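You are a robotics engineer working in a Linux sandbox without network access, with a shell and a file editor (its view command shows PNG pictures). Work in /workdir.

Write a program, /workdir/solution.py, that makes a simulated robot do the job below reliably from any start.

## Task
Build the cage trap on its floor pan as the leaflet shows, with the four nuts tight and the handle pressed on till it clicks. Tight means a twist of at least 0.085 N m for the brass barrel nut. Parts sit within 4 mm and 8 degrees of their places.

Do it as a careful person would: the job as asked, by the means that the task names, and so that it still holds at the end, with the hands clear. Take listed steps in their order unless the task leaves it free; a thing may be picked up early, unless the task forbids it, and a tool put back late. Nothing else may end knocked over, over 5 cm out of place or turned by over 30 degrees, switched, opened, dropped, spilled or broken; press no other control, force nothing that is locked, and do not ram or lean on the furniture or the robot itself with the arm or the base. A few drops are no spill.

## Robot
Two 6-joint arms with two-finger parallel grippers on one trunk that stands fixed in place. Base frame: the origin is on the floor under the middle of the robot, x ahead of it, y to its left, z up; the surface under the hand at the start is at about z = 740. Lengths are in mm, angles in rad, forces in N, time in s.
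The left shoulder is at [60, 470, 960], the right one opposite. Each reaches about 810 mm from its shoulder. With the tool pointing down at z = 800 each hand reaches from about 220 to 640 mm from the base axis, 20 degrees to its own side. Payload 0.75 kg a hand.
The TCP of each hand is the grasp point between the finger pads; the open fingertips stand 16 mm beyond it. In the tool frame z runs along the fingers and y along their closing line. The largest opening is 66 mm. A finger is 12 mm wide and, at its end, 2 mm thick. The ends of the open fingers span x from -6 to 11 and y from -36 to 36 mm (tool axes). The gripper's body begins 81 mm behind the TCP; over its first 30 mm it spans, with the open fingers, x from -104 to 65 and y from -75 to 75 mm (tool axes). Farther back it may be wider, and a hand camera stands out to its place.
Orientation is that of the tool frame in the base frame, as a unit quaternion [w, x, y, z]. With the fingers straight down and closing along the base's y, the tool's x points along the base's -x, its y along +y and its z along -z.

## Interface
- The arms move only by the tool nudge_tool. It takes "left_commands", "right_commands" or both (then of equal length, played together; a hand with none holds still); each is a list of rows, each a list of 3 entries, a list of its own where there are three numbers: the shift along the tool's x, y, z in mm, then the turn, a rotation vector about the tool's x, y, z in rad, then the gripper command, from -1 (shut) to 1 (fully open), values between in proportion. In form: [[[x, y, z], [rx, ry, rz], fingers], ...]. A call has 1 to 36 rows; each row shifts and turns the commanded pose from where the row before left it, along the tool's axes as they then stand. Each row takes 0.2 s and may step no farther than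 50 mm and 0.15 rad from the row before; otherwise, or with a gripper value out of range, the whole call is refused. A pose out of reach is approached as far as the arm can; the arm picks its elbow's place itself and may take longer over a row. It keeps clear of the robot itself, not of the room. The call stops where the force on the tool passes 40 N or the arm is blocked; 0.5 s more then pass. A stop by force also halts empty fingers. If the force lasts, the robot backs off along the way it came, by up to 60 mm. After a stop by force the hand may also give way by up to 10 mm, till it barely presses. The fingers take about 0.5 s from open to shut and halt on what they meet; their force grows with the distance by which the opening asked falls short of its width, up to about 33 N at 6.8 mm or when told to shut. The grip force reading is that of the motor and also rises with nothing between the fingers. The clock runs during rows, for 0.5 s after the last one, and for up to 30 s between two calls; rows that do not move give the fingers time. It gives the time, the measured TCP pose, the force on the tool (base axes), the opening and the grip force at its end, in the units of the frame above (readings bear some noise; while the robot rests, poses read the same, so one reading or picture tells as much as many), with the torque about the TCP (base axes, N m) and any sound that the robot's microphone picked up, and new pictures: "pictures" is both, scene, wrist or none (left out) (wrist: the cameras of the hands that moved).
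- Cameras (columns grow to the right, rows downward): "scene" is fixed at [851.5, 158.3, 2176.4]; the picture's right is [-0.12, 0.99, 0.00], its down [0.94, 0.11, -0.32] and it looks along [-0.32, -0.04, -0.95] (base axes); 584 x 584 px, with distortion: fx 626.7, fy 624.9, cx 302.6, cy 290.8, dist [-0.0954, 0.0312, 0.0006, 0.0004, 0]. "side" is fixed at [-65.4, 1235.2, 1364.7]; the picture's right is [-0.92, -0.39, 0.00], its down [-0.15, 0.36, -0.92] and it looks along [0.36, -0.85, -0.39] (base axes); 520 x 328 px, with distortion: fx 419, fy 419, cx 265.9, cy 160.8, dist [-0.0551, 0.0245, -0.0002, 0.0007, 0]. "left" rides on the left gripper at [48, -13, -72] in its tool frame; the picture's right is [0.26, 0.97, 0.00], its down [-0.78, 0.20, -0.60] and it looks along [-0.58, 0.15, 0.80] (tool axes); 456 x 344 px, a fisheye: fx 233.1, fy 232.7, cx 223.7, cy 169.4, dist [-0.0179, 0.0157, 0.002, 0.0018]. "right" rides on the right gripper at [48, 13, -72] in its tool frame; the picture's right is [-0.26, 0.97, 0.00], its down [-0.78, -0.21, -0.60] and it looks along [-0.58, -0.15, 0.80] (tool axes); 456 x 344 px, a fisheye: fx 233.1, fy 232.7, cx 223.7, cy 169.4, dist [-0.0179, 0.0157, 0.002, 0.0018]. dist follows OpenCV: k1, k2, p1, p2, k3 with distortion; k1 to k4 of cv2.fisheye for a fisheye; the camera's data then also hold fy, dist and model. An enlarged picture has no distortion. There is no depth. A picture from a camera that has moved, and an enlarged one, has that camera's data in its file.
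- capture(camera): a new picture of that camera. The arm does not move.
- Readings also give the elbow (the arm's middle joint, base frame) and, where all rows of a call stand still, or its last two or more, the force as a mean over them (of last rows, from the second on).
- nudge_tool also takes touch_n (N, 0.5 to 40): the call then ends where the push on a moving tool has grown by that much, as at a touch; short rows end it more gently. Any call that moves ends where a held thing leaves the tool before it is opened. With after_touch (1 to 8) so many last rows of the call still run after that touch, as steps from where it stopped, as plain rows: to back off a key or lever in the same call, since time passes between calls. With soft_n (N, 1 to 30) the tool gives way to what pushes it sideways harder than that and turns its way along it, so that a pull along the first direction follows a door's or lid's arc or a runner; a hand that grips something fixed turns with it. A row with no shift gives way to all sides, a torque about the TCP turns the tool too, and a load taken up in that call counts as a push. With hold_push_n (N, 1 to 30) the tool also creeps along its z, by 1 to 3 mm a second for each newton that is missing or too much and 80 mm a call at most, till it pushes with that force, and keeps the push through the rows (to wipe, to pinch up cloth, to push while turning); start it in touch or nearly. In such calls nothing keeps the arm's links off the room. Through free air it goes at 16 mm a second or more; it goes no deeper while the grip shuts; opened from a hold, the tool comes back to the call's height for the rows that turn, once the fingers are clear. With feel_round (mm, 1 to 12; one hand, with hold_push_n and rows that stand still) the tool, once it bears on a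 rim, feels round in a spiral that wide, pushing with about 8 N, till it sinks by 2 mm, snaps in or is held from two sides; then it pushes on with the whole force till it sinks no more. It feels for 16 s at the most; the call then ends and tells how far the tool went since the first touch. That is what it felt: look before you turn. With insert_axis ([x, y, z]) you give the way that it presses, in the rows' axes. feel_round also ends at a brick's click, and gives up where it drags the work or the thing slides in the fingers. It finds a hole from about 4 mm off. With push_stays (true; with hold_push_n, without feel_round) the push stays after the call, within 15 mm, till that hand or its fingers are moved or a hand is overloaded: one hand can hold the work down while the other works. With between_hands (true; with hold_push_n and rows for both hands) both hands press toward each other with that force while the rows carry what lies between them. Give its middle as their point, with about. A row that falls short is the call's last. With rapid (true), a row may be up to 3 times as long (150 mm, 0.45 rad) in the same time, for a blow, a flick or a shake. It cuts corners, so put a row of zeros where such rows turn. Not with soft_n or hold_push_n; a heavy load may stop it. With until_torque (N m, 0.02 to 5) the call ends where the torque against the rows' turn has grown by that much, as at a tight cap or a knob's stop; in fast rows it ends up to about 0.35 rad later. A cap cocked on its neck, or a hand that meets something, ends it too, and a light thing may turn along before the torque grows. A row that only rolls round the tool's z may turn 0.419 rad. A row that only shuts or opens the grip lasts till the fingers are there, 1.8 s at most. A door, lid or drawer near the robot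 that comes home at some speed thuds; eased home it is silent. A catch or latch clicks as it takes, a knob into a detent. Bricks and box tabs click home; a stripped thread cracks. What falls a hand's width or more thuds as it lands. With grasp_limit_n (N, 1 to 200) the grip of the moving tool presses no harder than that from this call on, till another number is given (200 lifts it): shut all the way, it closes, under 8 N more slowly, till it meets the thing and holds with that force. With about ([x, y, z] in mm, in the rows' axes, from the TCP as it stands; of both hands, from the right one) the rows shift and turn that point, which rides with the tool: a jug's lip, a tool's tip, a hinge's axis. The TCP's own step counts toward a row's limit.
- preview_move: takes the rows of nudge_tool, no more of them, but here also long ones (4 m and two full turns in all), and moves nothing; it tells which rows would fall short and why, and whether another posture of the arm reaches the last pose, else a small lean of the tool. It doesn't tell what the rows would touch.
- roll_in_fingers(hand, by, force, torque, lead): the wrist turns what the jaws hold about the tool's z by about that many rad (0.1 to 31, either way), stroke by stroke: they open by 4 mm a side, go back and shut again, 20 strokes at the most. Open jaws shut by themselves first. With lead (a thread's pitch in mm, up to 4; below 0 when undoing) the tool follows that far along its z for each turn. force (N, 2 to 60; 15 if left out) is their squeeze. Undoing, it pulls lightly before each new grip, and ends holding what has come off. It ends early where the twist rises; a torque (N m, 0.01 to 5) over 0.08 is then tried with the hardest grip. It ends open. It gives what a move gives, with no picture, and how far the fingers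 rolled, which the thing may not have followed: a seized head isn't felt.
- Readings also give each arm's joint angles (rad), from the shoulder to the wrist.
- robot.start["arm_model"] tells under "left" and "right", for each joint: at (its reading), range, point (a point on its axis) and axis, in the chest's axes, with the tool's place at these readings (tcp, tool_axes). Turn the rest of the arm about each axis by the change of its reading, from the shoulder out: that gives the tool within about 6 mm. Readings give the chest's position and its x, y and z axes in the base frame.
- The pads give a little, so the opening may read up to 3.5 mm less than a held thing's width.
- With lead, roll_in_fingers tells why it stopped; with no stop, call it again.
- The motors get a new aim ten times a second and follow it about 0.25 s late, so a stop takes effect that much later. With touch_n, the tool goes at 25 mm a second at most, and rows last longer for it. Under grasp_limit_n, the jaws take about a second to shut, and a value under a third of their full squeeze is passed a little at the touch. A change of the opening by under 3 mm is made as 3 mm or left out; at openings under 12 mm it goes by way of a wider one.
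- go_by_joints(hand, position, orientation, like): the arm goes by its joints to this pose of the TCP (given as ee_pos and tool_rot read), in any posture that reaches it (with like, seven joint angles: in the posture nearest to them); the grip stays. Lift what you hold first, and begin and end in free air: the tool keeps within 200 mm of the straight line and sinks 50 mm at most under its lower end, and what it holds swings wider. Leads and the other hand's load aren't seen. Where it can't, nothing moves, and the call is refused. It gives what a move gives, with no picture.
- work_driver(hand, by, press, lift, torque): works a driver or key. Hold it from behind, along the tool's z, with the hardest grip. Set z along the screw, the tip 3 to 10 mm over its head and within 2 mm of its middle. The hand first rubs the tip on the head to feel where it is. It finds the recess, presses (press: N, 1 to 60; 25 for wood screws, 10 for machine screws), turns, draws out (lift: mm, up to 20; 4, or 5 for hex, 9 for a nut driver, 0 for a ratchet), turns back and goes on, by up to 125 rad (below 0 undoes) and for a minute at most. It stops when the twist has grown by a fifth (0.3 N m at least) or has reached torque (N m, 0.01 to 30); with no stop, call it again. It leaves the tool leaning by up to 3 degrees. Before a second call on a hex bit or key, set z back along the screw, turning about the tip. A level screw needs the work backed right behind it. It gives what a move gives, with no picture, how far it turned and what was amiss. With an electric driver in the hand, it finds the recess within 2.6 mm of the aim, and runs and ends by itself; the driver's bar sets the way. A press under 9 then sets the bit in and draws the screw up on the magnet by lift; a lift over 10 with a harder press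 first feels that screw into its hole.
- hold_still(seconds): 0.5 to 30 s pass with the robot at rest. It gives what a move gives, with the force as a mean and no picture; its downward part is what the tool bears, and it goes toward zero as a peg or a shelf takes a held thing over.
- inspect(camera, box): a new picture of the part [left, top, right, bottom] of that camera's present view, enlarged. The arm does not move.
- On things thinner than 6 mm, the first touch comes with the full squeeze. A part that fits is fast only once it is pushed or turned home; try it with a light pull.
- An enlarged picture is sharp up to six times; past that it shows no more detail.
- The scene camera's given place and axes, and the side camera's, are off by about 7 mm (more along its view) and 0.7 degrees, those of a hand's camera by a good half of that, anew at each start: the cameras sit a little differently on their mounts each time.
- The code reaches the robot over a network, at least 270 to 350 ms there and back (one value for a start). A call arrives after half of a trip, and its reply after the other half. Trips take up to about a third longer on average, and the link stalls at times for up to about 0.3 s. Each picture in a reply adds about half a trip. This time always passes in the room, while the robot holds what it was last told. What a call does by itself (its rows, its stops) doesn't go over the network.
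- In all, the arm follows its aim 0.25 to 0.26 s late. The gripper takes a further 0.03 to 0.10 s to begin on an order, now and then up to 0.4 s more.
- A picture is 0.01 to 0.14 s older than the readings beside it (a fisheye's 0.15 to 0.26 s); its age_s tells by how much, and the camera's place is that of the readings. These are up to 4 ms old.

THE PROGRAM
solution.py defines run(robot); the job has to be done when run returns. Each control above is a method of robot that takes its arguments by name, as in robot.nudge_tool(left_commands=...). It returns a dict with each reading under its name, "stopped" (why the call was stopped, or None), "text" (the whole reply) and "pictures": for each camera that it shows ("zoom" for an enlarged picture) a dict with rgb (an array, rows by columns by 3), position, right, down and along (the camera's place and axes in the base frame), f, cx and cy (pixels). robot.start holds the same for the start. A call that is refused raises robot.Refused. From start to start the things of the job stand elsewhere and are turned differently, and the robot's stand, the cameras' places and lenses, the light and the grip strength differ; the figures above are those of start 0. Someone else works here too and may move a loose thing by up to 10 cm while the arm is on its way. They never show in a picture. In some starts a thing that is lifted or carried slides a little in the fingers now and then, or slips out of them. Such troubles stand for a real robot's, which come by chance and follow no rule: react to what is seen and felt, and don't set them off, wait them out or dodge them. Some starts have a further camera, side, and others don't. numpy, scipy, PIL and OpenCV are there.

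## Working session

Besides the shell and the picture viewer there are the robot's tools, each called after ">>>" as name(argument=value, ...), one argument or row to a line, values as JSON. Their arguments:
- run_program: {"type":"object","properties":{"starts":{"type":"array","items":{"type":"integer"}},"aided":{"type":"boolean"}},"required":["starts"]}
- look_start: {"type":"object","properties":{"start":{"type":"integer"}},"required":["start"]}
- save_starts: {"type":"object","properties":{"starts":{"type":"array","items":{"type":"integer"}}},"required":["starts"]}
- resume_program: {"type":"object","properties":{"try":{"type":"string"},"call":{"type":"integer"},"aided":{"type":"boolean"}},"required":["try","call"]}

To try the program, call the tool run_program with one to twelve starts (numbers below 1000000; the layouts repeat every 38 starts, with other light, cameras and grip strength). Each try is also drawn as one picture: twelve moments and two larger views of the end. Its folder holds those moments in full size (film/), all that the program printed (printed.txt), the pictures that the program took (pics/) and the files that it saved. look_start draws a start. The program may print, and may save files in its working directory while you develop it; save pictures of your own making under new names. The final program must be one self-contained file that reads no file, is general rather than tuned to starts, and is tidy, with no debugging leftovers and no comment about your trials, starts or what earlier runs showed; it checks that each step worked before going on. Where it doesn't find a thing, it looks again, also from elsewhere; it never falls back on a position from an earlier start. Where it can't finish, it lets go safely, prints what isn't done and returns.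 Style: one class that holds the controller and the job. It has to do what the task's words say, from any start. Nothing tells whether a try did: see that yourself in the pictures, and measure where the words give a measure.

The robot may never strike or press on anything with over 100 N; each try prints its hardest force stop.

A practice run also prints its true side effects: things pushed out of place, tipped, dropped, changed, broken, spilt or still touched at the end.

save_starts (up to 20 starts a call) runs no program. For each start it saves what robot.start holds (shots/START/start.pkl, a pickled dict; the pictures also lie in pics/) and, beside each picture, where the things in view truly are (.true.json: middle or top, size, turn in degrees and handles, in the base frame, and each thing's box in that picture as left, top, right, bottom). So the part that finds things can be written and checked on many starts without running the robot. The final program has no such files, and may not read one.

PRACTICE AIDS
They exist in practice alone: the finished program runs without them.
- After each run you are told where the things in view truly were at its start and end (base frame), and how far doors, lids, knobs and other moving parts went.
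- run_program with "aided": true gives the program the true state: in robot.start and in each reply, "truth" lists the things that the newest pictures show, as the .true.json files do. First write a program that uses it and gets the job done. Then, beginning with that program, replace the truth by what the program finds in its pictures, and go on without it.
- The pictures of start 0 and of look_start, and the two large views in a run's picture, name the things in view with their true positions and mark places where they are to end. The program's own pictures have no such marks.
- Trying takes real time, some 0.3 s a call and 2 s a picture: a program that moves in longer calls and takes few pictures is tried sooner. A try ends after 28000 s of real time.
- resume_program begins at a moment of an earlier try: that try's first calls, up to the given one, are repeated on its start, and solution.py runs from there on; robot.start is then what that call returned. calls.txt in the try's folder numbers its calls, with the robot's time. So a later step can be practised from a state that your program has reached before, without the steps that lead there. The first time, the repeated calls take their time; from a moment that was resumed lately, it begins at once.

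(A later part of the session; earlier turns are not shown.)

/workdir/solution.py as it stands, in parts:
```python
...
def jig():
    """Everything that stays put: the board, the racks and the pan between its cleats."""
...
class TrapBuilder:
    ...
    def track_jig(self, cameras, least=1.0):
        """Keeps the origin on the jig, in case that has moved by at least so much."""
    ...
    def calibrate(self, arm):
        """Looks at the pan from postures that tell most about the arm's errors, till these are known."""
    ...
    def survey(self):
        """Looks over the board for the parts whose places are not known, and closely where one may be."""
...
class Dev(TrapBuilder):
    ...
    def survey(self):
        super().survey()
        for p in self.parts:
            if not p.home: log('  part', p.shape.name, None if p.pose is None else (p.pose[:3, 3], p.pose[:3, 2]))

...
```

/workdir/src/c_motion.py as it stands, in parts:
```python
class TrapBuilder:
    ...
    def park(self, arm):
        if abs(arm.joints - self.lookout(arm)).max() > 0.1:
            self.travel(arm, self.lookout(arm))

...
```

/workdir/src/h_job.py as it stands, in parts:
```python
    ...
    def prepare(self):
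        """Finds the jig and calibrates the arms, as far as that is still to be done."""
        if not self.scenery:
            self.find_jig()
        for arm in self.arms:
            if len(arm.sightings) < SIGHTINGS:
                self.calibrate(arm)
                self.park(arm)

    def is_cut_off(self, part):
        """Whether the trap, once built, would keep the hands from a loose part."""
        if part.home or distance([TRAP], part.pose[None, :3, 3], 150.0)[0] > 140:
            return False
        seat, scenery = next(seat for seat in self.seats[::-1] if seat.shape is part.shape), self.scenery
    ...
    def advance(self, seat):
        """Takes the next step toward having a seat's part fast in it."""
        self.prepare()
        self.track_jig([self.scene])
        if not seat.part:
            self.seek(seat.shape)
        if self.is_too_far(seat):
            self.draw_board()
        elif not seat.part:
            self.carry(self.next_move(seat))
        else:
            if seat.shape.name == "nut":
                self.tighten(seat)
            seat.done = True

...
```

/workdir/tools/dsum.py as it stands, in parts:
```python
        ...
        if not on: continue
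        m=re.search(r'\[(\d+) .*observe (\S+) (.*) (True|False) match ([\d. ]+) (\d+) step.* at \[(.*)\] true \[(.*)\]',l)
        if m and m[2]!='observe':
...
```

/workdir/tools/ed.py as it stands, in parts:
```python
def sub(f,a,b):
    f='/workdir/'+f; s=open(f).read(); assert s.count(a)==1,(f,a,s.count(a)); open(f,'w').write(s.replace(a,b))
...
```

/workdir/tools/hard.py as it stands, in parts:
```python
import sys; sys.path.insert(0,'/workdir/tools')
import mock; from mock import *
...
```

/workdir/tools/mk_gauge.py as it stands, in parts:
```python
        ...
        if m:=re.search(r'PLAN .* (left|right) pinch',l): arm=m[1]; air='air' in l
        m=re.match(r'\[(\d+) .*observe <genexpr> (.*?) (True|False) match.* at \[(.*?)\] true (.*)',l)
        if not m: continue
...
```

```bash
cd /workdir && for s in 82 84 85 87 91 92 93 101 108 110; do echo -n "$s: "; grep -m1 "observe.*treadle" runs/033_start$s/log.txt | sed 's/.* at / at /'; done
cat > /tmp/e.py <<'EOF'
import sys; sys.path.insert(0,'/workdir/tools')
from ed import *
sub('src/h_job.py','''        """Finds the jig and calibrates the arms, as far as that is still to be done."""
''','''        """Finds the jig and calibrates the arms and cameras on it; once that is done, it keeps track of the jig."""
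''')
sub('src/h_job.py','''                self.calibrate(arm)
                self.park(arm)
''','''                self.calibrate(arm)
                self.park(arm)
        if self.scene.sightings:
            self.track_jig([self.scene])
        else:
            self.survey()
''')
sub('src/h_job.py','''        self.prepare()
        self.track_jig([self.scene])
''','''        self.prepare()
''')
EOF
python3 /tmp/e.py && python3 tools/build.py final && awk 'length>120' solution.py; grep -n "def register" -A26 src/d_vision.py; grep -n "def distance" -A18 src/a_head.py; grep -n "def clearance" -A24 src/c_motion.py
```

```text
82:  at [-150.5  134.    20. ] true [-145.  123.   20.]
84:  at [-141.4  123.1   19.8] true [-145.  122.   20.]
85:  at [-145.   122.5   20. ] true [-145.  123.   20.]
87:  at [-155.6  120.3   20.3] true [-145.  123.   20.]
91:  at [-146.   126.5   20. ] true [-145.  122.   20.]
92:  at [-145.2  122.3   20.1] true [-145.  122.   20.]
93:  at [-151.4  124.3   20. ] true [-145.  122.   20.]
101:  at [-144.8  122.7   20.2] true [-145.  122.   20.]
108:  at [-144.9  122.6   19.6] true [-145.  122.   20.]
110:  at [-144.7  112.8   20.1] true [-145.  122.   20.]
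172:    def register(self, views):
173-        """Fits the jig in views from one standpoint, and recalibrates their camera if it is found."""
174-        camera, pose = views[0].camera, views[0].pose
175-        prior = 2 * self.camera_doubt(camera, views[0].joints)
176-        fit = self.align(views, self.jig.shape, np.eye(4), prior, self.kit_solids(self.jig), pose[:3, 3])
177-        for view in views:
178-            view.maps.clear()
179-        if fit.match < MATCH or fit.count < 150:
180-            return False
181-        weight = np.linalg.solve(np.eye(6) + fit.information @ JITTER, fit.information)
182-        measured = np.linalg.solve(fit.information + inv(spread(50, 0.3)), inv(fit.covariance) @ fit.step)
183-        camera.sightings.append((views[0].joints, inv(motion(measured, pose[:3, 3])) @ pose, weight))
184-        self.recalibrate(camera)
185-        for view in views:
186-            view.pose = self.camera_pose(camera, view.joints)
187-        return True
188-
189-    def recalibrate(self, camera):
190-        """Finds the errors that explain all of a camera's sightings best, discounting stray ones."""
191-        for round_ in range(6):
192-            information, pull = np.diag(camera.doubt ** -2), -camera.error / camera.doubt ** 2
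193-            for joints, pose, weight in camera.sightings:
194-                miss, slopes = between(self.camera_pose(camera, joints), pose), self.sensitivity(camera, joints)
195-                if round_ > 1:
196-                    weight = weight / (1 + miss @ weight @ miss / 30)
197-                information += slopes.T @ weight @ slopes
198-                pull += slopes.T @ weight @ miss
128:def distance(solids, points, limit=30.0):
129-    """The signed distance from each point to the nearest solid, up to a limit."""
130-    result = np.full(len(points), float(limit))
131-    poses, halves, rounds = packed(solids)
132-    centres, reaches = poses[:, :3, 3], np.einsum("nij,nj->ni", abs(poses[:, :3, :3]), halves) + limit
133-    points = np.ascontiguousarray(points.T)
134-    for k in np.flatnonzero(((centres + reaches > points.min(1)) & (centres - reaches < points.max(1))).all(1)):
135-        near = np.flatnonzero((abs(points[1:] - centres[k, 1:, None]) < reaches[k, 1:, None]).all(0))
136-        local = abs(poses[k, :3, :3].T @ (points[:, near] - centres[k, :, None]))
137-        if rounds[k]:
138-            gaps = np.array([np.hypot(local[X], local[Y]), local[Z]]) - halves[k, 1:, None]
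139-        else:
140-            gaps = local - halves[k, :, None]
141-        result[near] = np.minimum(result[near], norm(np.maximum(gaps, 0), axis=0) + np.minimum(gaps.max(0), 0))
142-    return result
143-
144-
145-def hidden(solids, points, eye):
146-    """Whether a solid lies between each point and the eye."""
116:    def clearance(self, arm, postures, solids, opening, limit=12.0, loaded=False):
117-        """The room that the arm has in each posture, with or without its load. A lack counts least at the tips."""
118-        frames = self.frames(arm, np.atleast_2d(postures))
119-        groups = [(5, *self.hand_points(arm, opening))] + [(link, points, 15) for link, points in self.limbs]
120-        groups += [(5, apply(arm.grip, arm.held.shape.skin), 1)] if loaded and arm.held else []
121-        points = np.concatenate([apply(frames[:, link], local) for link, local, _ in groups], 1)
122-        gaps = np.concatenate([np.broadcast_to(gap, local.shape[-2]) for _, local, gap in groups])
123-        room = distance(solids, points.reshape(-1, 3), limit + 15).reshape(len(frames), -1) - gaps
124-        spikes = distance(PALM + LENS[arm.side], apply(inv(frames[:, -1]), SPIKES).reshape(-1, 3), limit + 15) - 8
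125-        spikes = np.minimum(spikes, 2 * spikes).reshape(len(frames), -1)
126-        return np.c_[room, room * (1 + gaps / 10), spikes].min(1)
127-
128-    def sweep(self, arm, start, end, step):
129-        """Postures on the straight way in joint space, about a step (mm at the hand) apart."""
130-        count = int(2 + abs(end - start) @ [600, 500, 400, 150, 250, 120] / step)
131-        return np.linspace(start, end, count)
132-
133-    def course(self, arm, postures, goal, jaws):
134-        """How far each posture's tool is from the start and from the goal, and the jaws there: they change halfway."""
135-        ends = self.tool(arm, np.array([arm.joints, goal]))[:, :3, 3]
136-        away = norm(self.tool(arm, postures)[:, None, :3, 3] - ends, axis=2)
137-        return away, np.where(away[:, 0] < away[:, 1], arm.jaws, arm.jaws if arm.held else jaws)
138-
139-    def route(self, arm, goal, jaws=WIDE, margin=14.0, attempts=120):
140-        """Postures that lead round all obstacles to the goal, or None."""
```

```bash
cd /workdir && grep "RECOVER R\|=====\|SOUND\|PLAN.*air" runs/033_start91/log.txt | cut -c1-150 | tail -32; for s in 82 84 85 87 91 92 93 101 108 110; do echo -n "$s: surveys "; grep -c "part bait cup" runs/033_start$s/log.txt | tr '\n' ' '; grep "  part.*None" runs/033_start$s/log.txt | sed 's/ t.*part//' | tr '\n' ' '; echo; done
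```

```text
[0 t0 w1] ===== treadle [ 0.  -7.5  3. ]
[124 t222 w500] RECOVER RuntimeError: the treadle sticks 11 mm above its place
[167 t284 w679] RECOVER RuntimeError: the treadle sticks 11 mm above its place
[214 t349 w879] ===== bait cup [ 0. 82.  3.]
[255 t415 w1038] ===== bait guard [ 0. 52.  3.]
[283 t462 w1134] ===== corner post [ 52. 110.   3.]
[340 t569 w1351] ===== corner post [  52. -110.    3.]
[400 t670 w1618] ===== corner post [-52. 110.   3.]
[441 t743 w1794] ===== corner post [ -52. -110.    3.]
[492 t822 w2005] ===== long panel [52.  0.  7.]
[527 t886 w2121] ===== long panel [-52.   0.   7.]
[559 t933 w2211] ===== end panel [  0. 110.   7.]
[587 t977 w2302] ===== roof [  0.   0. 108.]
[619 t1031 w2423] RECOVER RuntimeError: the roof has missed its way in
[643 t1056 w2493] ===== nut [ 52.  110.  115.8]
[722 t1216 w2886] ===== nut [  52.  -110.   115.8]
[830 t1485 w3485] ===== nut [-52.  110.  115.8]
[876 t1558 w3659] RECOVER RuntimeError: the nut sticks 6 mm above its place
[954 t1721 w3961] ===== nut [ -52.  -110.   115.8]
[1038 t1889 w4263] ===== handle [  0.  20. 128.]
[1076 t1955 w4405] SOUND None snap
[1081 t1958 w4415] ===== lever [  0. -52. 111.]
[1132 t2045 w4584] ===== shutter [   0. -110.    7.]
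82: surveys 2 [111 nut None 
84: surveys 1 
85: surveys 1 
87: surveys 3 [123 nut None [123 nut None [123 lever None [194 nut None [194 nut None [272 nut None 
91: surveys 1 
92: surveys 2 
93: surveys 2 
101: surveys 4 
108: surveys 1 
110: surveys 2 [112 nut None 
```

```bash
cd /workdir && for s in 85 92 101 108; do echo "-- $s"; grep "register" runs/033_start$s/log.txt | sed -n 19,22p | sed 's/ moved.*//' | cut -c1-120;  grep "observe.*treadle" runs/033_start$s/log.txt | sed -n 2,3p | sed 's/ match.* at / at /'; done; echo "-- 029_35";  grep "register" runs/029_start35/log.txt | sed -n 19,21p | sed 's/ moved.*//' | cut -c1-120; grep "observe" runs/033_start92/log.txt | grep post | sed -n 1,12p | sed 's/ match.* at / at /'
```

```text
-- 85
[45 t86 w113] register left True match 0.65 2042 step [-4.15  0.11 -2.87 -1.18  3.58 -3.38]
[48 t86 w120] register right True match 0.69 2068 step [-5.54  1.49 -1.92  2.53  0.47  3.5 ]
[51 t86 w127] register scene True match 0.8 2928 step [-10.66   2.09  -2.44  -0.83  -8.75  -1.12]
[93 t175 w336] observe gauge treadle True at [-7.3 -7.1 39.6] true [  0. -10.  40.]
[98 t186 w361] observe gauge treadle True at [-147.3  121.2   41.6] true [-139.  119.   42.]
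-- 92
[45 t91 w109] register left True match 0.72 2120 step [-1.4  -2.2   0.81  0.1   0.8  -0.26]
[48 t91 w114] register right True match 0.73 2046 step [ 0.86 -1.18 -0.55 -2.21 -0.87  0.47]
[51 t91 w120] register scene True match 0.79 2970 step [-2.63 -0.9   0.45  1.04 -2.11  0.16]
[807 t1397 w3192] register left True match 0.72 1656 step [-0.   -1.59  1.07  1.01  0.11  0.68]
[91 t172 w326] observe gauge treadle True at [ 1.3 -8.5 38.8] true [ 2. -4. 40.]
[101 t183 w350] observe gauge treadle True at [ 1.9 -8.7 27. ] true [ 2. -5. 27.]
-- 101
[45 t90 w106] register left True match 0.72 2036 step [-0.25  1.68 -1.22 -1.37 -0.1  -0.25]
[48 t90 w110] register right True match 0.69 2059 step [-0.77  0.25  0.19  1.56  0.06  0.15]
[51 t90 w118] register scene True match 0.8 2946 step [-2.54  2.68 -0.5  -2.93 -2.03  0.04]
[789 t1384 w3488] register left True match 0.49 1760 step [-0.27  1.6  -0.93 -0.66 -0.21 -1.38]
[89 t169 w320] observe gauge treadle True at [-0.2 -8.3 41.6] true [  1. -13.  41.]
[94 t175 w336] observe gauge treadle True at [ 1.1 -8.1 27. ] true [  2. -13.  27.]
-- 108
[45 t96 w120] register left True match 0.73 2108 step [-2.13 -0.04 -1.8  -2.55  2.23 -2.53]
[48 t96 w125] register right True match 0.72 2077 step [-2.05  0.02 -0.89  1.57  0.85  2.28]
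[51 t96 w131] register scene True match 0.79 2801 step [-2.7   2.02 -0.64 -1.15 -2.46  0.63]
[89 t172 w322] observe gauge treadle True at [-4.9 -6.4 40.8] true [ 0. -7. 41.]
[95 t182 w341] observe gauge treadle True at [-0.  -7.9 41.2] true [ 5. -9. 41.]
-- 029_35
[44 t94 w136] register left True match 0.78 2097 step [ 0.18 -0.19  0.49  1.01  0.08  0.4 ]
[47 t94 w142] register right True match 0.75 2061 step [ 0.07 -0.05 -0.02 -0.42  0.96  0.23]
[50 t94 w150] register scene True match 0.78 2598 step [ 2.83 -5.52 -3.55 13.33 -2.58  0.21]
[392 t705 w1462] observe <genexpr> corner post True at [ -82.4 -207.    52.5] true [ -82. -203.   52.]
[401 t728 w1499] observe gauge corner post True at [-177.2 -101.1   63.9] true [-176. -100.   66.]
[407 t736 w1512] observe confirm corner post True at [-174.3 -102.8   52.1] true [-174. -100.   52.]
[412 t749 w1529] observe <genexpr> corner post True at [-175.1 -103.8   52.1] true [-174. -100.   52.]
[420 t765 w1553] observe gauge corner post True at [ 50.  107.  188.8] true [ 51. 111. 189.]
[426 t772 w1571] observe gauge corner post True at [ 50.7 106.2 174.6] true [ 51. 110. 175.]
[430 t780 w1599] observe gauge corner post True at [ 51.4 108.6 174.8] true [ 52. 112. 175.]
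[434 t787 w1625] observe gauge corner post True at [ 51.7 107.  174.9] true [ 52. 111. 175.]
[438 t794 w1652] observe gauge corner post True at [ 50.3 106.7 174.7] true [ 50. 110. 175.]
[442 t802 w1681] observe gauge corner post True at [ 51.  106.9 174.6] true [ 51. 111. 175.]
[446 t809 w1705] observe gauge corner post True at [ 50.1 106.7 174.9] true [ 50. 111. 175.]
[450 t816 w1730] observe gauge corner post True at [ 52.7 106.6 174.7] true [ 53. 111. 175.]
```

```bash
cd /workdir && for s in 92 85 108; do echo "-- $s"; grep "observe" runs/033_start$s/log.txt | sed -n 1,9p | sed 's/ t[0-9]* w[0-9]*//; s/ step.* at / at /' | cut -c1-140; done; grep -m3 "observe" runs/029_start35/log.txt | sed 's/ t[0-9]* w[0-9]*//; s/ step.* at / at /' | cut -c1-140
```

```text
-- 92
[82] observe <genexpr> treadle True match 0.66 0.66 0.66 0.67 664 at [-145.2  122.3   20.1] true [-145.  122.   20.]
[91] observe gauge treadle True match 0.59 0.60 0.61 0.61 645 at [ 1.3 -8.5 38.8] true [ 2. -4. 40.]
[101] observe gauge treadle True match 0.78 0.78 0.77 0.77 627 at [ 1.9 -8.7 27. ] true [ 2. -5. 27.]
[105] observe gauge treadle True match 0.78 0.78 0.77 0.77 628 at [ 0.2 -8.3 26.6] true [ 1. -4. 26.]
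[112] observe confirm treadle True match 0.78 0.77 0.73 0.78 733 at [ -1.1 -10.3  15.4] true [-1. -7. 15.]
[117] observe <genexpr> bait cup True match 0.60 0.60 0.60 0.60 324 at [-184.7 -103.8   12.7] true [-186. -100.   13.]
[127] observe gauge bait cup True match 0.73 0.73 0.73 0.74 292 at [-4.7 82.2 37.8] true [-4. 86. 38.]
[132] observe gauge bait cup True match 0.74 0.74 0.74 0.76 282 at [-0.1 83.3 22.2] true [ 0. 87. 22.]
[136] observe gauge bait cup True match 0.75 0.75 0.75 0.76 284 at [ 1.8 82.4 22.3] true [ 2. 86. 22.]
-- 85
[85] observe <genexpr> treadle True match 0.45 0.45 0.45 0.45 686 at [-145.   122.5   20. ] true [-145.  123.   20.]
[93] observe gauge treadle True match 0.70 0.71 0.71 0.71 614 at [-7.3 -7.1 39.6] true [  0. -10.  40.]
[98] observe gauge treadle True match 0.68 0.68 0.69 0.69 613 at [-147.3  121.2   41.6] true [-139.  119.   42.]
[105] observe confirm treadle True match 0.63 0.63 0.63 0.63 722 at [-145.3  121.1   20.1] true [-136.  121.   20.]
[109] observe <genexpr> treadle True match 0.48 0.48 0.48 0.49 675 at [-136.1  121.    20.2] true [-136.  121.   20.]
[118] observe gauge treadle True match 0.65 0.65 0.65 0.65 659 at [-7.4 -6.  39.9] true [ 0. -9. 41.]
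[123] observe gauge treadle True match 0.65 0.65 0.64 0.65 589 at [-138.   -77.1   27.1] true [-131.  -80.   28.]
[129] observe confirm treadle True match 0.57 0.56 0.56 0.57 587 at [-139.8  -78.1   11.7] true [-134.  -80.   12.]
[134] observe <genexpr> treadle True match 0.39 0.39 0.42 0.40 510 at [-141.4  -78.8   11.7] true [-134.  -80.   12.]
-- 108
[81] observe <genexpr> treadle True match 0.47 0.47 0.47 0.50 598 at [-144.9  122.6   19.6] true [-145.  122.   20.]
[89] observe gauge treadle True match 0.71 0.71 0.71 0.71 713 at [-4.9 -6.4 40.8] true [ 0. -7. 41.]
[95] observe gauge treadle True match 0.68 0.69 0.69 0.68 710 at [-0.  -7.9 41.2] true [ 5. -9. 41.]
[101] observe gauge treadle True match 0.74 0.74 0.74 0.74 699 at [ 1.2 -9.4 25.8] true [  6. -10.  26.]
[105] observe gauge treadle True match 0.71 0.71 0.48 0.71 704 at [ 1.2 -9.3 26. ] true [  6. -10.  26.]
[109] observe gauge treadle True match 0.71 0.71 0.71 0.71 712 at [ 0.5 -7.7 25.7] true [ 6. -8. 26.]
[113] observe gauge treadle True match 0.69 0.69 0.69 0.69 699 at [ 0.8 -7.9 25.8] true [ 6. -9. 26.]
[117] observe gauge treadle True match 0.66 0.66 0.66 0.67 712 at [ 1.1 -8.2 25.8] true [ 6. -9. 26.]
[121] observe gauge treadle True match 0.70 0.70 0.70 0.70 707 at [ 1.5 -9.1 25.6] true [  7. -10.  26.]
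[80] observe <genexpr> treadle True match 0.81 0.81 0.80 0.80 665 at [-145.   122.    20.3] true [-145.  122.   20.]
[88] observe gauge treadle True match 0.74 0.74 0.75 0.74 695 at [ 0.5 -8.7 40.6] true [ 1. -9. 40.]
[99] observe confirm treadle True match 0.81 0.81 0.80 0.80 686 at [-0.2 -6.6 15.2] true [ 0. -7. 15.]
```

```bash
cd /workdir; cp -r src bak/src_2005; cmp solution.py core.py && python3 -c "import ast;ast.parse(open('solution.py').read())" && grep -n "def prepare" -A14 solution.py && grep -n "def advance" -A8 solution.py; grep -n "sightings" solution.py | cut -c1-140
```

```text
1938:    def prepare(self):
1939-        """Finds the jig and calibrates the arms and cameras on it; once that is done, it keeps track of the jig."""
1940-        if not self.scenery:
1941-            self.find_jig()
1942-        for arm in self.arms:
1943-            if len(arm.sightings) < SIGHTINGS:
1944-                self.calibrate(arm)
1945-                self.park(arm)
1946-        if self.scene.sightings:
1947-            self.track_jig([self.scene])
1948-        else:
1949-            self.survey()
1950-
1951-    def is_cut_off(self, part):
1952-        """Whether the trap, once built, would keep the hands from a loose part."""
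1986:    def advance(self, seat):
1987-        """Takes the next step toward having a seat's part fast in it."""
1988-        self.prepare()
1989-        if not seat.part:
1990-            self.seek(seat.shape)
1991-        if self.is_too_far(seat):
1992-            self.draw_board()
1993-        elif not seat.part:
1994-            self.carry(self.next_move(seat))
606:        camera = Record(name=name, moves=name in ("left", "right"), lens=picture, joints=None, sightings=[],
1085:        camera.sightings.append((views[0].joints, inv(motion(measured, pose[:3, 3])) @ pose, weight))
1092:        """Finds the errors that explain all of a camera's sightings best, discounting stray ones."""
1095:            for joints, pose, weight in camera.sightings:
1135:            camera.sightings = [(joints, change @ pose, weight) for joints, pose, weight in camera.sightings]
1159:            if len(arm.sightings) >= SIGHTINGS:
1164:            margin = 50.0 if len(arm.sightings) < 3 else 25.0
1943:            if len(arm.sightings) < SIGHTINGS:
1946:        if self.scene.sightings:
```

>>> run_program(
  starts=[120,122,123,125,130,131,139,144,146,148],
)

```text
start 120: the program ran to its end; ended at 2157 s after 1116 calls; force stops 0; side effects: none; picture: runs/034_start120/film.png
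truly, at the start (base frame, mm): yellow treadle middle [375.0, 183.0, 778.0], turned -90.0 degrees; orange bait cup middle [329.0, 26.0, 771.0], turned 85.0 degrees; grooved corner post middle [438.0, -143.0, 810.0], turned -90.0 degrees; grooved corner post middle [438.0, -205.0, 810.0], turned -90.0 degrees; grooved corner post middle [438.0, -267.0, 810.0], turned -90.0 degrees; grooved corner post middle [438.0, -329.0, 810.0], turned -90.0 degrees; long green side panel middle [605.0, 360.0, 808.0], turned -90.0 degrees; long green side panel middle [540.0, 360.0, 808.0], turned -90.0 degrees; green end panel middle [415.0, 445.0, 808.0], turned 0.0 degrees; low grey bait guard middle [415.0, 375.0, 789.0], turned 0.0 degrees; red drop shutter middle [415.0, 302.0, 825.0], turned 0.0 degrees; trap roof middle [565.0, -240.0, 786.0], turned -90.0 degrees; blue trigger lever middle [402.0, 75.0, 766.0], turned 39.0 degrees; brass barrel nut middle [343.0, -143.0, 766.0], turned 48.0 degrees; brass barrel nut middle [359.0, -266.0, 766.0], turned 180.0 degrees; brass barrel nut middle [477.0, -350.0, 766.0], turned 14.0 degrees
truly, at the end (base frame, mm): yellow treadle middle [521.0, 51.0, 773.0], turned -90.0 degrees; orange bait cup middle [521.0, 142.0, 774.0], turned 144.0 degrees; grooved corner post middle [570.0, 166.0, 813.0], turned -179.0 degrees; grooved corner post middle [471.0, 166.0, 813.0], turned -90.0 degrees; grooved corner post middle [472.0, -48.0, 813.0], turned 0.0 degrees; grooved corner post middle [570.0, -48.0, 813.0], turned 88.0 degrees; long green side panel middle [469.0, 60.0, 815.0], turned -90.0 degrees; long green side panel middle [574.0, 59.0, 815.0], turned -90.0 degrees; green end panel middle [521.0, 170.0, 815.0],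 turned 0.0 degrees; low grey bait guard middle [521.0, 111.0, 792.0], turned -180.0 degrees; red drop shutter middle [521.0, -51.0, 832.0], turned 0.0 degrees; trap roof middle [520.0, 59.0, 882.0], turned -90.0 degrees; blue trigger lever middle [520.0, -15.0, 877.0], turned -91.0 degrees; brass barrel nut middle [573.0, 169.0, 877.0], turned 77.0 degrees; brass barrel nut middle [573.0, -51.0, 877.0], turned 69.0 degrees; brass barrel nut middle [469.0, 169.0, 877.0], turned -83.0 degrees
Trying again, since the corner post is not to be seen in the right hand.
Trying again, since the corner post is not to be seen in the right hand.
Trying again, since the nut is not to be seen on its rod.
Trying again, since the nut is not to be seen on its rod.
Trying again, since the right arm was stopped: stopped in row 27 (right hand): the held thing left the tool; the commanded pose is now the measured one.
Trying again, since the right arm was stopped: stopped in row 35 (right hand): the held thing left the tool; the commanded pose is now the measured one.
Trying again, since the lever is not where it was.
Trying again, since the shutter sticks 3 mm above its place.

start 122: the program ran to its end; ended at 1673 s after 885 calls; force stops 0; side effects: none; picture: runs/034_start122/film.png
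truly, at the start (base frame, mm): yellow treadle middle [325.0, 132.0, 778.0], turned -90.0 degrees; orange bait cup middle [284.0, 10.0, 771.0], turned -26.0 degrees; grooved corner post middle [388.0, -193.0, 810.0], turned -90.0 degrees; grooved corner post middle [388.0, -255.0, 810.0], turned -90.0 degrees; grooved corner post middle [388.0, -317.0, 810.0], turned -90.0 degrees; grooved corner post middle [388.0, -379.0, 810.0], turned -90.0 degrees; long green side panel middle [555.0, 310.0, 808.0], turned -90.0 degrees; long green side panel middle [490.0, 310.0, 808.0], turned -90.0 degrees; green end panel middle [365.0, 395.0, 808.0], turned 0.0 degrees; low grey bait guard middle [365.0, 325.0, 789.0], turned 0.0 degrees; red drop shutter middle [365.0, 252.0, 825.0], turned 0.0 degrees; trap roof middle [515.0, -290.0, 786.0], turned -90.0 degrees; blue trigger lever middle [581.0, 19.0, 766.0], turned 86.0 degrees; brass barrel nut middle [345.0, -6.0, 766.0], turned 41.0 degrees; brass barrel nut middle [430.0, -251.0, 766.0], turned 115.0 degrees; brass barrel nut middle [302.0, -283.0, 766.0], turned -29.0 degrees
truly, at the end (base frame, mm): yellow treadle middle [471.0, 2.0, 773.0], turned -90.0 degrees; orange bait cup middle [471.0, 92.0, 774.0], turned 34.0 degrees; grooved corner post middle [421.0, -97.0, 813.0], turned 0.0 degrees; grooved corner post middle [519.0, -97.0, 813.0], turned 89.0 degrees; grooved corner post middle [422.0, 117.0, 813.0], turned -94.0 degrees; grooved corner post middle [520.0, 117.0, 813.0], turned -178.0 degrees; long green side panel middle [418.0, 10.0, 815.0], turned -90.0 degrees; long green side panel middle [523.0, 10.0, 815.0], turned -90.0 degrees; green end panel middle [471.0, 119.0, 815.0], turned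 0.0 degrees; low grey bait guard middle [470.0, 62.0, 792.0], turned 180.0 degrees; red drop shutter middle [470.0, -100.0, 832.0], turned -180.0 degrees; trap roof middle [470.0, 10.0, 882.0], turned -91.0 degrees; blue trigger lever middle [470.0, -64.0, 877.0], turned -90.0 degrees; brass barrel nut middle [522.0, 120.0, 877.0], turned 9.0 degrees; brass barrel nut middle [522.0, -100.0, 877.0], turned -19.0 degrees; brass barrel nut middle [418.0, 120.0, 877.0], turned -159.0 degrees
Trying again, since the right arm was stopped: stopped in row 4 (right hand): the held thing left the tool; the commanded pose is now the measured one.

start 123: the program ran to its end; ended at 2145 s after 1023 calls; force stops 0; side effects: none; picture: runs/034_start123/film.png
truly, at the start (base frame, mm): yellow treadle middle [375.0, 83.0, 778.0], turned -90.0 degrees; orange bait cup middle [382.0, -258.0, 771.0], turned -104.0 degrees; grooved corner post middle [438.0, -243.0, 810.0], turned -90.0 degrees; grooved corner post middle [438.0, -305.0, 810.0], turned -90.0 degrees; grooved corner post middle [438.0, -367.0, 810.0], turned -90.0 degrees; grooved corner post middle [438.0, -429.0, 810.0], turned -90.0 degrees; long green side panel middle [605.0, 260.0, 808.0], turned -90.0 degrees; long green side panel middle [540.0, 260.0, 808.0], turned -90.0 degrees; green end panel middle [415.0, 345.0, 808.0], turned 0.0 degrees; low grey bait guard middle [415.0, 275.0, 789.0], turned 0.0 degrees; red drop shutter middle [415.0, 202.0, 825.0], turned 0.0 degrees; trap roof middle [565.0, -340.0, 786.0], turned -90.0 degrees; blue trigger lever middle [373.0, -17.0, 766.0], turned -20.0 degrees; brass barrel nut middle [321.0, -332.0, 766.0], turned -61.0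 degrees; brass barrel nut middle [359.0, -434.0, 766.0], turned 133.0 degrees; brass barrel nut middle [393.0, -391.0, 766.0], turned -68.0 degrees
truly, at the end (base frame, mm): yellow treadle middle [520.0, -48.0, 773.0], turned -90.0 degrees; orange bait cup middle [522.0, 41.0, 774.0], turned -7.0 degrees; grooved corner post middle [570.0, 66.0, 813.0], turned -88.0 degrees; grooved corner post middle [570.0, -147.0, 813.0], turned 89.0 degrees; grooved corner post middle [472.0, 66.0, 813.0], turned -91.0 degrees; grooved corner post middle [472.0, -147.0, 813.0], turned -1.0 degrees; long green side panel middle [469.0, -41.0, 815.0], turned -90.0 degrees; long green side panel middle [574.0, -41.0, 815.0], turned -90.0 degrees; green end panel middle [521.0, 68.0, 815.0], turned 180.0 degrees; low grey bait guard middle [521.0, 11.0, 792.0], turned 180.0 degrees; red drop shutter middle [520.0, -151.0, 832.0], turned 180.0 degrees; trap roof middle [520.0, -42.0, 882.0], turned -90.0 degrees; blue trigger lever middle [520.0, -117.0, 877.0], turned -90.0 degrees; brass barrel nut middle [573.0, -151.0, 877.0], turned 146.0 degrees; brass barrel nut middle [469.0, -151.0, 877.0], turned 40.0 degrees; brass barrel nut middle [469.0, 69.0, 877.0], turned 57.0 degrees
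Trying again, since the handle is not where it was.
Trying again, since the left arm was stopped: stopped in row 6 (left hand): the held thing left the tool; the commanded pose is now the measured one.
Trying again, since the corner post has shifted.
Trying again, since the long panel has shifted.
Trying again, since the long panel has missed its way in.

start 125: the program ran to its end; ended at 2064 s after 1009 calls; force stops 0; side effects: none; picture: runs/034_start125/film.png
truly, at the start (base frame, mm): yellow treadle middle [375.0, 182.0, 778.0], turned -90.0 degrees; orange bait cup middle [341.0, 103.0, 771.0], turned 115.0 degrees; grooved corner post middle [438.0, -143.0, 810.0], turned -90.0 degrees; grooved corner post middle [438.0, -205.0, 810.0], turned -90.0 degrees; grooved corner post middle [438.0, -267.0, 810.0], turned -90.0 degrees; grooved corner post middle [438.0, -329.0, 810.0], turned -90.0 degrees; long green side panel middle [605.0, 360.0, 808.0], turned -90.0 degrees; long green side panel middle [540.0, 360.0, 808.0], turned -90.0 degrees; green end panel middle [415.0, 445.0, 808.0], turned 0.0 degrees; low grey bait guard middle [415.0, 375.0, 789.0], turned 0.0 degrees; red drop shutter middle [415.0, 302.0, 825.0], turned 0.0 degrees; trap roof middle [565.0, -240.0, 786.0], turned -90.0 degrees; blue trigger lever middle [390.0, -10.0, 766.0], turned 8.0 degrees; brass barrel nut middle [450.0, -103.0, 766.0], turned -172.0 degrees; brass barrel nut middle [467.0, -362.0, 766.0], turned -71.0 degrees; brass barrel nut middle [389.0, -239.0, 766.0], turned 25.0 degrees
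truly, at the end (base frame, mm): yellow treadle middle [520.0, 51.0, 773.0], turned -90.0 degrees; orange bait cup middle [520.0, 142.0, 774.0], turned 83.0 degrees; grooved corner post middle [570.0, 166.0, 813.0], turned 180.0 degrees; grooved corner post middle [568.0, -47.0, 813.0], turned 89.0 degrees; grooved corner post middle [471.0, 168.0, 813.0], turned -90.0 degrees; grooved corner post middle [470.0, -47.0, 813.0], turned -1.0 degrees; long green side panel middle [468.0, 60.0, 815.0], turned -90.0 degrees; long green side panel middle [572.0, 60.0, 815.0], turned -90.0 degrees; green end panel middle [520.0, 170.0, 815.0], turned -1.0 degrees; low grey bait guard middle [520.0, 111.0, 792.0], turned 180.0 degrees; red drop shutter middle [519.0, -50.0, 832.0], turned 0.0 degrees; trap roof middle [519.0, 60.0, 882.0], turned -91.0 degrees; blue trigger lever middle [519.0, -15.0, 877.0], turned -90.0 degrees; brass barrel nut middle [572.0, 169.0, 877.0], turned 113.0 degrees; brass barrel nut middle [571.0, -51.0, 877.0], turned -7.0 degrees; brass barrel nut middle [468.0, 170.0, 877.0], turned -63.0 degrees
Trying again, since the right arm was stopped: stopped in row 27 (right hand): the held thing left the tool; the commanded pose is now the measured one.
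Trying again, since the right arm was stopped: stopped in row 33 (right hand): the held thing left the tool; the commanded pose is now the measured one.
Trying again, since the right arm was stopped: stopped in row 29 (right hand): the held thing left the tool; the commanded pose is now the measured one.
Trying again, since the right arm was stopped: stopped in row 5 (right hand): the held thing left the tool; the commanded pose is now the measured one.
Trying again, since the shutter has shifted.
Trying again, since the left hand is held up.

start 130: the program ran to its end; ended at 2048 s after 1139 calls; force stops 0; side effects: none; picture: runs/034_start130/film.png
truly, at the start (base frame, mm): yellow treadle middle [375.0, 132.0, 778.0], turned -90.0 degrees; orange bait cup middle [334.0, -90.0, 771.0], turned 96.0 degrees; grooved corner post middle [438.0, -193.0, 810.0], turned -90.0 degrees; grooved corner post middle [438.0, -255.0, 810.0], turned -90.0 degrees; grooved corner post middle [438.0, -317.0, 810.0], turned -90.0 degrees; grooved corner post middle [438.0, -379.0, 810.0], turned -90.0 degrees; long green side panel middle [605.0, 310.0, 808.0], turned -90.0 degrees; long green side panel middle [540.0, 310.0, 808.0], turned -90.0 degrees; green end panel middle [415.0, 395.0, 808.0], turned 0.0 degrees; low grey bait guard middle [415.0, 325.0, 789.0], turned 0.0 degrees; red drop shutter middle [415.0, 252.0, 825.0], turned 0.0 degrees; trap roof middle [565.0, -290.0, 786.0], turned -90.0 degrees; blue trigger lever middle [640.0, 174.0, 766.0], turned 11.0 degrees; brass barrel nut middle [474.0, -181.0, 766.0], turned -105.0 degrees; brass barrel nut middle [377.0, -347.0, 766.0], turned -13.0 degrees; brass barrel nut middle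 [480.0, -257.0, 766.0], turned -150.0 degrees
truly, at the end (base frame, mm): yellow treadle middle [521.0, 3.0, 773.0], turned -89.0 degrees; orange bait cup middle [521.0, 92.0, 774.0], turned 170.0 degrees; grooved corner post middle [473.0, -98.0, 813.0], turned 0.0 degrees; grooved corner post middle [470.0, 116.0, 813.0], turned -89.0 degrees; grooved corner post middle [569.0, 122.0, 817.0], turned 113.0 degrees; grooved corner post middle [571.0, -96.0, 813.0], turned 90.0 degrees; long green side panel middle [606.0, 311.0, 808.0], turned -90.0 degrees; long green side panel middle [567.0, 14.0, 814.0], turned -86.0 degrees; green end panel middle [415.0, 395.0, 808.0], turned 0.0 degrees; low grey bait guard middle [521.0, 62.0, 792.0], turned -179.0 degrees; red drop shutter middle [415.0, 250.0, 825.0], turned 0.0 degrees; trap roof middle [565.0, -290.0, 786.0], turned -90.0 degrees; blue trigger lever middle [361.0, -5.0, 766.0], turned -59.0 degrees; brass barrel nut middle [474.0, -181.0, 766.0], turned -105.0 degrees; brass barrel nut middle [377.0, -347.0, 766.0], turned -13.0 degrees; brass barrel nut middle [480.0, -257.0, 766.0], turned -150.0 degrees
Trying again, since the handle is not where it was.
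Trying again, since the long panel does not sit as it should.
Trying again, since the right hand shut to 7.3 mm instead of 3 mm.
Trying again, since the right hand shut to 7.5 mm instead of 3 mm.
Trying again, since the left arm was stopped: stopped in row 6 (left hand): the held thing left the tool; the commanded pose is now the measured one.
Trying again, since the right hand shut to 7.6 mm instead of 3 mm.
Trying again, since the right hand shut to 7.8 mm instead of 3 mm.
Trying again, since the long panel sticks 74 mm above its place.
Trying again, since the long panel has shifted.
Trying again, since the long panel has missed its way in.
Trying again, since the long panel has missed its way in.
Trying again, since the long panel has missed its way in.
Trying again, since the long panel has missed its way in.
Trying again, since the long panel has missed its way in.
Trying again, since the long panel has missed its way in.
Trying again, since the long panel has missed its way in.
Trying again, since the long panel sticks 95 mm above its place.
Trying again, since the long panel sticks 78 mm above its place.
Trying again, since the long panel sticks 76 mm above its place.
Trying again, since the long panel sticks 75 mm above its place.
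Trying again, since the long panel sticks 86 mm above its place.
Trying again, since the long panel has missed its way in.
Trying again, since the long panel has missed its way in.
Trying again, since the long panel sticks 94 mm above its place.
Trying again, since the long panel sticks 83 mm above its place.
Trying again, since the long panel has missed its way in.
Stopped, since the long panel does not get to its place. Not done: long panel, long panel, end panel, roof, nut, nut, nut, nut, handle, lever, shutter.

start 131: the program ran to its end; ended at 1845 s after 908 calls; force stops 0; side effects: none; picture: runs/034_start131/film.png
truly, at the start (base frame, mm): yellow treadle middle [375.0, 132.0, 778.0], turned -90.0 degrees; orange bait cup middle [392.0, 33.0, 771.0], turned -90.0 degrees; grooved corner post middle [438.0, -193.0, 810.0], turned -90.0 degrees; grooved corner post middle [438.0, -255.0, 810.0], turned -90.0 degrees; grooved corner post middle [438.0, -317.0, 810.0], turned -90.0 degrees; grooved corner post middle [438.0, -379.0, 810.0], turned -90.0 degrees; long green side panel middle [605.0, 310.0, 808.0], turned -90.0 degrees; long green side panel middle [540.0, 310.0, 808.0], turned -90.0 degrees; green end panel middle [415.0, 395.0, 808.0], turned 0.0 degrees; low grey bait guard middle [415.0, 325.0, 789.0], turned 0.0 degrees; red drop shutter middle [415.0, 252.0, 825.0], turned 0.0 degrees; trap roof middle [565.0, -290.0, 786.0], turned -90.0 degrees; blue trigger lever middle [375.0, -38.0, 766.0], turned -90.0 degrees; brass barrel nut middle [333.0, -261.0, 766.0], turned 75.0 degrees; brass barrel nut middle [369.0, -317.0, 766.0], turned 23.0 degrees; brass barrel nut middle [399.0, -290.0, 766.0], turned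 174.0 degrees
truly, at the end (base frame, mm): yellow treadle middle [521.0, 4.0, 773.0], turned -90.0 degrees; orange bait cup middle [522.0, 92.0, 774.0], turned -36.0 degrees; grooved corner post middle [569.0, 118.0, 813.0], turned -180.0 degrees; grooved corner post middle [472.0, -97.0, 813.0], turned 1.0 degrees; grooved corner post middle [471.0, 118.0, 813.0], turned -89.0 degrees; grooved corner post middle [571.0, -97.0, 813.0], turned 91.0 degrees; long green side panel middle [468.0, 10.0, 815.0], turned -90.0 degrees; long green side panel middle [572.0, 11.0, 815.0], turned -90.0 degrees; green end panel middle [520.0, 121.0, 815.0], turned -180.0 degrees; low grey bait guard middle [521.0, 63.0, 792.0], turned -180.0 degrees; red drop shutter middle [521.0, -100.0, 832.0], turned 180.0 degrees; trap roof middle [520.0, 10.0, 882.0], turned -90.0 degrees; blue trigger lever middle [520.0, -65.0, 877.0], turned -91.0 degrees; brass barrel nut middle [573.0, -100.0, 877.0], turned -71.0 degrees; brass barrel nut middle [573.0, 120.0, 877.0], turned -157.0 degrees; brass barrel nut middle [469.0, -100.0, 877.0], turned 35.0 degrees
Trying again, since the right arm was stopped: stopped in row 6 (right hand): the held thing left the tool; the commanded pose is now the measured one.
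Trying again, since the right arm was stopped: stopped in row 6 (right hand): the held thing left the tool; the commanded pose is now the measured one.
Trying again, since the right arm was stopped: stopped in row 5 (right hand): the held thing left the tool; the commanded pose is now the measured one.

start 139: the program ran to its end; ended at 1860 s after 930 calls; force stops 0; side effects: none; picture: runs/034_start139/film.png
truly, at the start (base frame, mm): yellow treadle middle [375.0, 132.0, 778.0], turned -90.0 degrees; orange bait cup middle [453.0, -149.0, 771.0], turned -9.0 degrees; grooved corner post middle [438.0, -193.0, 810.0], turned -90.0 degrees; grooved corner post middle [438.0, -255.0, 810.0], turned -90.0 degrees; grooved corner post middle [438.0, -317.0, 810.0], turned -90.0 degrees; grooved corner post middle [438.0, -379.0, 810.0], turned -90.0 degrees; long green side panel middle [605.0, 310.0, 808.0], turned -90.0 degrees; long green side panel middle [540.0, 310.0, 808.0], turned -90.0 degrees; green end panel middle [415.0, 395.0, 808.0], turned 0.0 degrees; low grey bait guard middle [415.0, 325.0, 789.0], turned 0.0 degrees; red drop shutter middle [415.0, 252.0, 825.0], turned 0.0 degrees; trap roof middle [565.0, -290.0, 786.0], turned -90.0 degrees; blue trigger lever middle [311.0, -54.0, 766.0], turned 135.0 degrees; brass barrel nut middle [329.0, -418.0, 766.0], turned 79.0 degrees; brass barrel nut middle [383.0, -285.0, 766.0], turned 65.0 degrees; brass barrel nut middle [406.0, -396.0, 766.0], turned -32.0 degrees
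truly, at the end (base frame, mm): yellow treadle middle [520.0, 3.0, 773.0], turned -90.0 degrees; orange bait cup middle [519.0, 93.0, 774.0], turned 143.0 degrees; grooved corner post middle [570.0, 117.0, 813.0], turned 179.0 degrees; grooved corner post middle [472.0, -97.0, 813.0], turned -1.0 degrees; grooved corner post middle [472.0, 118.0, 813.0], turned -90.0 degrees; grooved corner post middle [569.0, -97.0, 813.0], turned 91.0 degrees; long green side panel middle [469.0, 9.0, 815.0], turned -90.0 degrees; long green side panel middle [572.0, 10.0, 815.0], turned -90.0 degrees; green end panel middle [521.0, 121.0, 815.0], turned 180.0 degrees; low grey bait guard middle [520.0, 62.0, 792.0], turned 180.0 degrees; red drop shutter middle [520.0, -100.0, 832.0], turned 180.0 degrees; trap roof middle [520.0, 10.0, 882.0], turned -91.0 degrees; blue trigger lever middle [519.0, -65.0, 877.0], turned -92.0 degrees; brass barrel nut middle [468.0, 120.0, 877.0], turned -51.0 degrees; brass barrel nut middle [572.0, -100.0, 877.0], turned -172.0 degrees; brass barrel nut middle [468.0, -100.0, 877.0], turned 65.0 degrees
Trying again, since the nut is not where it was.
Trying again, since the lever has missed its way in.

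start 144: the program ran to its end; ended at 1598 s after 817 calls; force stops 0; side effects: none; picture: runs/034_start144/film.png
truly, at the start (base frame, mm): yellow treadle middle [325.0, 133.0, 778.0], turned -90.0 degrees; orange bait cup middle [582.0, -55.0, 771.0], turned 25.0 degrees; grooved corner post middle [388.0, -193.0, 810.0], turned -90.0 degrees; grooved corner post middle [388.0, -255.0, 810.0], turned -90.0 degrees; grooved corner post middle [388.0, -317.0, 810.0], turned -90.0 degrees; grooved corner post middle [388.0, -379.0, 810.0], turned -90.0 degrees; long green side panel middle [555.0, 310.0, 808.0], turned -90.0 degrees; long green side panel middle [490.0, 310.0, 808.0], turned -90.0 degrees; green end panel middle [365.0, 395.0, 808.0], turned 0.0 degrees; low grey bait guard middle [365.0, 325.0, 789.0], turned 0.0 degrees; red drop shutter middle [365.0, 252.0, 825.0], turned 0.0 degrees; trap roof middle [515.0, -290.0, 786.0], turned -90.0 degrees; blue trigger lever middle [359.0, 39.0, 766.0], turned 23.0 degrees; brass barrel nut middle [290.0, -335.0, 766.0], turned 177.0 degrees; brass barrel nut middle [428.0, -391.0, 766.0], turned 154.0 degrees; brass barrel nut middle [327.0, -329.0, 766.0], turned -49.0 degrees
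truly, at the end (base frame, mm): yellow treadle middle [470.0, 1.0, 773.0], turned -90.0 degrees; orange bait cup middle [471.0, 91.0, 774.0], turned 105.0 degrees; grooved corner post middle [519.0, 116.0, 813.0], turned -179.0 degrees; grooved corner post middle [519.0, -98.0, 813.0], turned 90.0 degrees; grooved corner post middle [420.0, 117.0, 813.0], turned -91.0 degrees; grooved corner post middle [420.0, -97.0, 813.0], turned 0.0 degrees; long green side panel middle [418.0, 10.0, 815.0], turned -90.0 degrees; long green side panel middle [523.0, 10.0, 815.0], turned -90.0 degrees; green end panel middle [470.0, 119.0, 815.0], turned 0.0 degrees; low grey bait guard middle [470.0, 61.0, 792.0], turned 180.0 degrees; red drop shutter middle [470.0, -100.0, 832.0], turned 0.0 degrees; trap roof middle [470.0, 10.0, 882.0], turned -90.0 degrees; blue trigger lever middle [470.0, -65.0, 877.0], turned -90.0 degrees; brass barrel nut middle [418.0, 119.0, 877.0], turned 72.0 degrees; brass barrel nut middle [522.0, 119.0, 877.0], turned 24.0 degrees; brass barrel nut middle [521.0, -101.0, 877.0], turned 56.0 degrees

start 146: the program ran to its end; ended at 1944 s after 1027 calls; force stops 0; side effects: none; picture: runs/034_start146/film.png
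truly, at the start (base frame, mm): yellow treadle middle [375.0, 133.0, 778.0], turned -90.0 degrees; orange bait cup middle [375.0, 35.0, 771.0], turned -90.0 degrees; grooved corner post middle [438.0, -193.0, 810.0], turned -90.0 degrees; grooved corner post middle [438.0, -255.0, 810.0], turned -90.0 degrees; grooved corner post middle [438.0, -317.0, 810.0], turned -90.0 degrees; grooved corner post middle [438.0, -379.0, 810.0], turned -90.0 degrees; long green side panel middle [605.0, 310.0, 808.0], turned -90.0 degrees; long green side panel middle [540.0, 310.0, 808.0], turned -90.0 degrees; green end panel middle [415.0, 395.0, 808.0], turned 0.0 degrees; low grey bait guard middle [415.0, 325.0, 789.0], turned 0.0 degrees; red drop shutter middle [415.0, 252.0, 825.0], turned 0.0 degrees; trap roof middle [565.0, -290.0, 786.0], turned -90.0 degrees; blue trigger lever middle [366.0, -213.0, 766.0], turned -144.0 degrees; brass barrel nut middle [324.0, -34.0, 766.0], turned -36.0 degrees; brass barrel nut middle [367.0, -405.0, 766.0], turned -179.0 degrees; brass barrel nut middle [366.0, -274.0, 766.0], turned 139.0 degrees
truly, at the end (base frame, mm): yellow treadle middle [517.0, 2.0, 773.0], turned -91.0 degrees; orange bait cup middle [518.0, 91.0, 774.0], turned -37.0 degrees; grooved corner post middle [567.0, 116.0, 813.0], turned 179.0 degrees; grooved corner post middle [467.0, -97.0, 813.0], turned 90.0 degrees; grooved corner post middle [469.0, 117.0, 813.0], turned -90.0 degrees; grooved corner post middle [566.0, -99.0, 813.0], turned 90.0 degrees; long green side panel middle [465.0, 9.0, 815.0], turned -90.0 degrees; long green side panel middle [569.0, 9.0, 815.0], turned -90.0 degrees; green end panel middle [518.0, 120.0, 815.0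], turned 180.0 degrees; low grey bait guard middle [518.0, 61.0, 792.0], turned 180.0 degrees; red drop shutter middle [517.0, -101.0, 832.0], turned 179.0 degrees; trap roof middle [517.0, 10.0, 882.0], turned -90.0 degrees; blue trigger lever middle [517.0, -65.0, 877.0], turned -90.0 degrees; brass barrel nut middle [570.0, 118.0, 877.0], turned -68.0 degrees; brass barrel nut middle [466.0, 119.0, 877.0], turned 147.0 degrees; brass barrel nut middle [465.0, -101.0, 877.0], turned -9.0 degrees
Trying again, since the right arm was stopped: stopped in row 4 (right hand): the held thing left the tool; the commanded pose is now the measured one.
Trying again, since the right arm was stopped: stopped in row 4 (right hand): the held thing left the tool; the commanded pose is now the measured one.
Trying again, since the corner post has missed its way in.
Trying again, since the lever has missed its way in.
Trying again, since the lever has missed its way in.
Trying again, since the shutter has missed its way in.
Trying again, since the shutter has missed its way in.

start 148: the program ran to its end; ended at 1754 s after 891 calls; force stops 0; side effects: none; picture: runs/034_start148/film.png
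truly, at the start (base frame, mm): yellow treadle middle [325.0, 83.0, 778.0], turned -90.0 degrees; orange bait cup middle [589.0, 79.0, 771.0], turned -31.0 degrees; grooved corner post middle [388.0, -243.0, 810.0], turned -90.0 degrees; grooved corner post middle [388.0, -305.0, 810.0], turned -90.0 degrees; grooved corner post middle [388.0, -367.0, 810.0], turned -90.0 degrees; grooved corner post middle [388.0, -429.0, 810.0], turned -90.0 degrees; long green side panel middle [555.0, 260.0, 808.0], turned -90.0 degrees; long green side panel middle [490.0, 260.0, 808.0], turned -90.0 degrees; green end panel middle [365.0, 345.0, 808.0], turned 0.0 degrees; low grey bait guard middle [365.0, 275.0, 789.0], turned 0.0 degrees; red drop shutter middle [365.0, 202.0, 825.0], turned 0.0 degrees; trap roof middle [515.0, -340.0, 786.0], turned -90.0 degrees; blue trigger lever middle [579.0, 6.0, 766.0], turned 66.0 degrees; brass barrel nut middle [277.0, -202.0, 766.0], turned 145.0 degrees; brass barrel nut middle [422.0, -464.0, 766.0], turned -136.0 degrees; brass barrel nut middle [310.0, -370.0, 766.0], turned -90.0 degrees
truly, at the end (base frame, mm): yellow treadle middle [470.0, -48.0, 773.0], turned -91.0 degrees; orange bait cup middle [472.0, 42.0, 774.0], turned -117.0 degrees; grooved corner post middle [521.0, 66.0, 813.0], turned 180.0 degrees; grooved corner post middle [518.0, -148.0, 813.0], turned 89.0 degrees; grooved corner post middle [423.0, 67.0, 813.0], turned -91.0 degrees; grooved corner post middle [420.0, -147.0, 813.0], turned -1.0 degrees; long green side panel middle [419.0, -40.0, 815.0], turned -91.0 degrees; long green side panel middle [523.0, -42.0, 815.0], turned -91.0 degrees; green end panel middle [472.0, 69.0, 815.0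], turned 179.0 degrees; low grey bait guard middle [471.0, 12.0, 792.0], turned 179.0 degrees; red drop shutter middle [470.0, -150.0, 832.0], turned 0.0 degrees; trap roof middle [471.0, -39.0, 882.0], turned -91.0 degrees; blue trigger lever middle [470.0, -114.0, 877.0], turned -91.0 degrees; brass barrel nut middle [521.0, -151.0, 877.0], turned -140.0 degrees; brass barrel nut middle [524.0, 69.0, 877.0], turned 146.0 degrees; brass barrel nut middle [417.0, -150.0, 877.0], turned 144.0 degrees
Trying again, since the bait cup does not sit as it should.
Trying again, since the left arm was stopped: stopped in row 10 (left hand): the held thing left the tool; the commanded pose is now the measured one.
```

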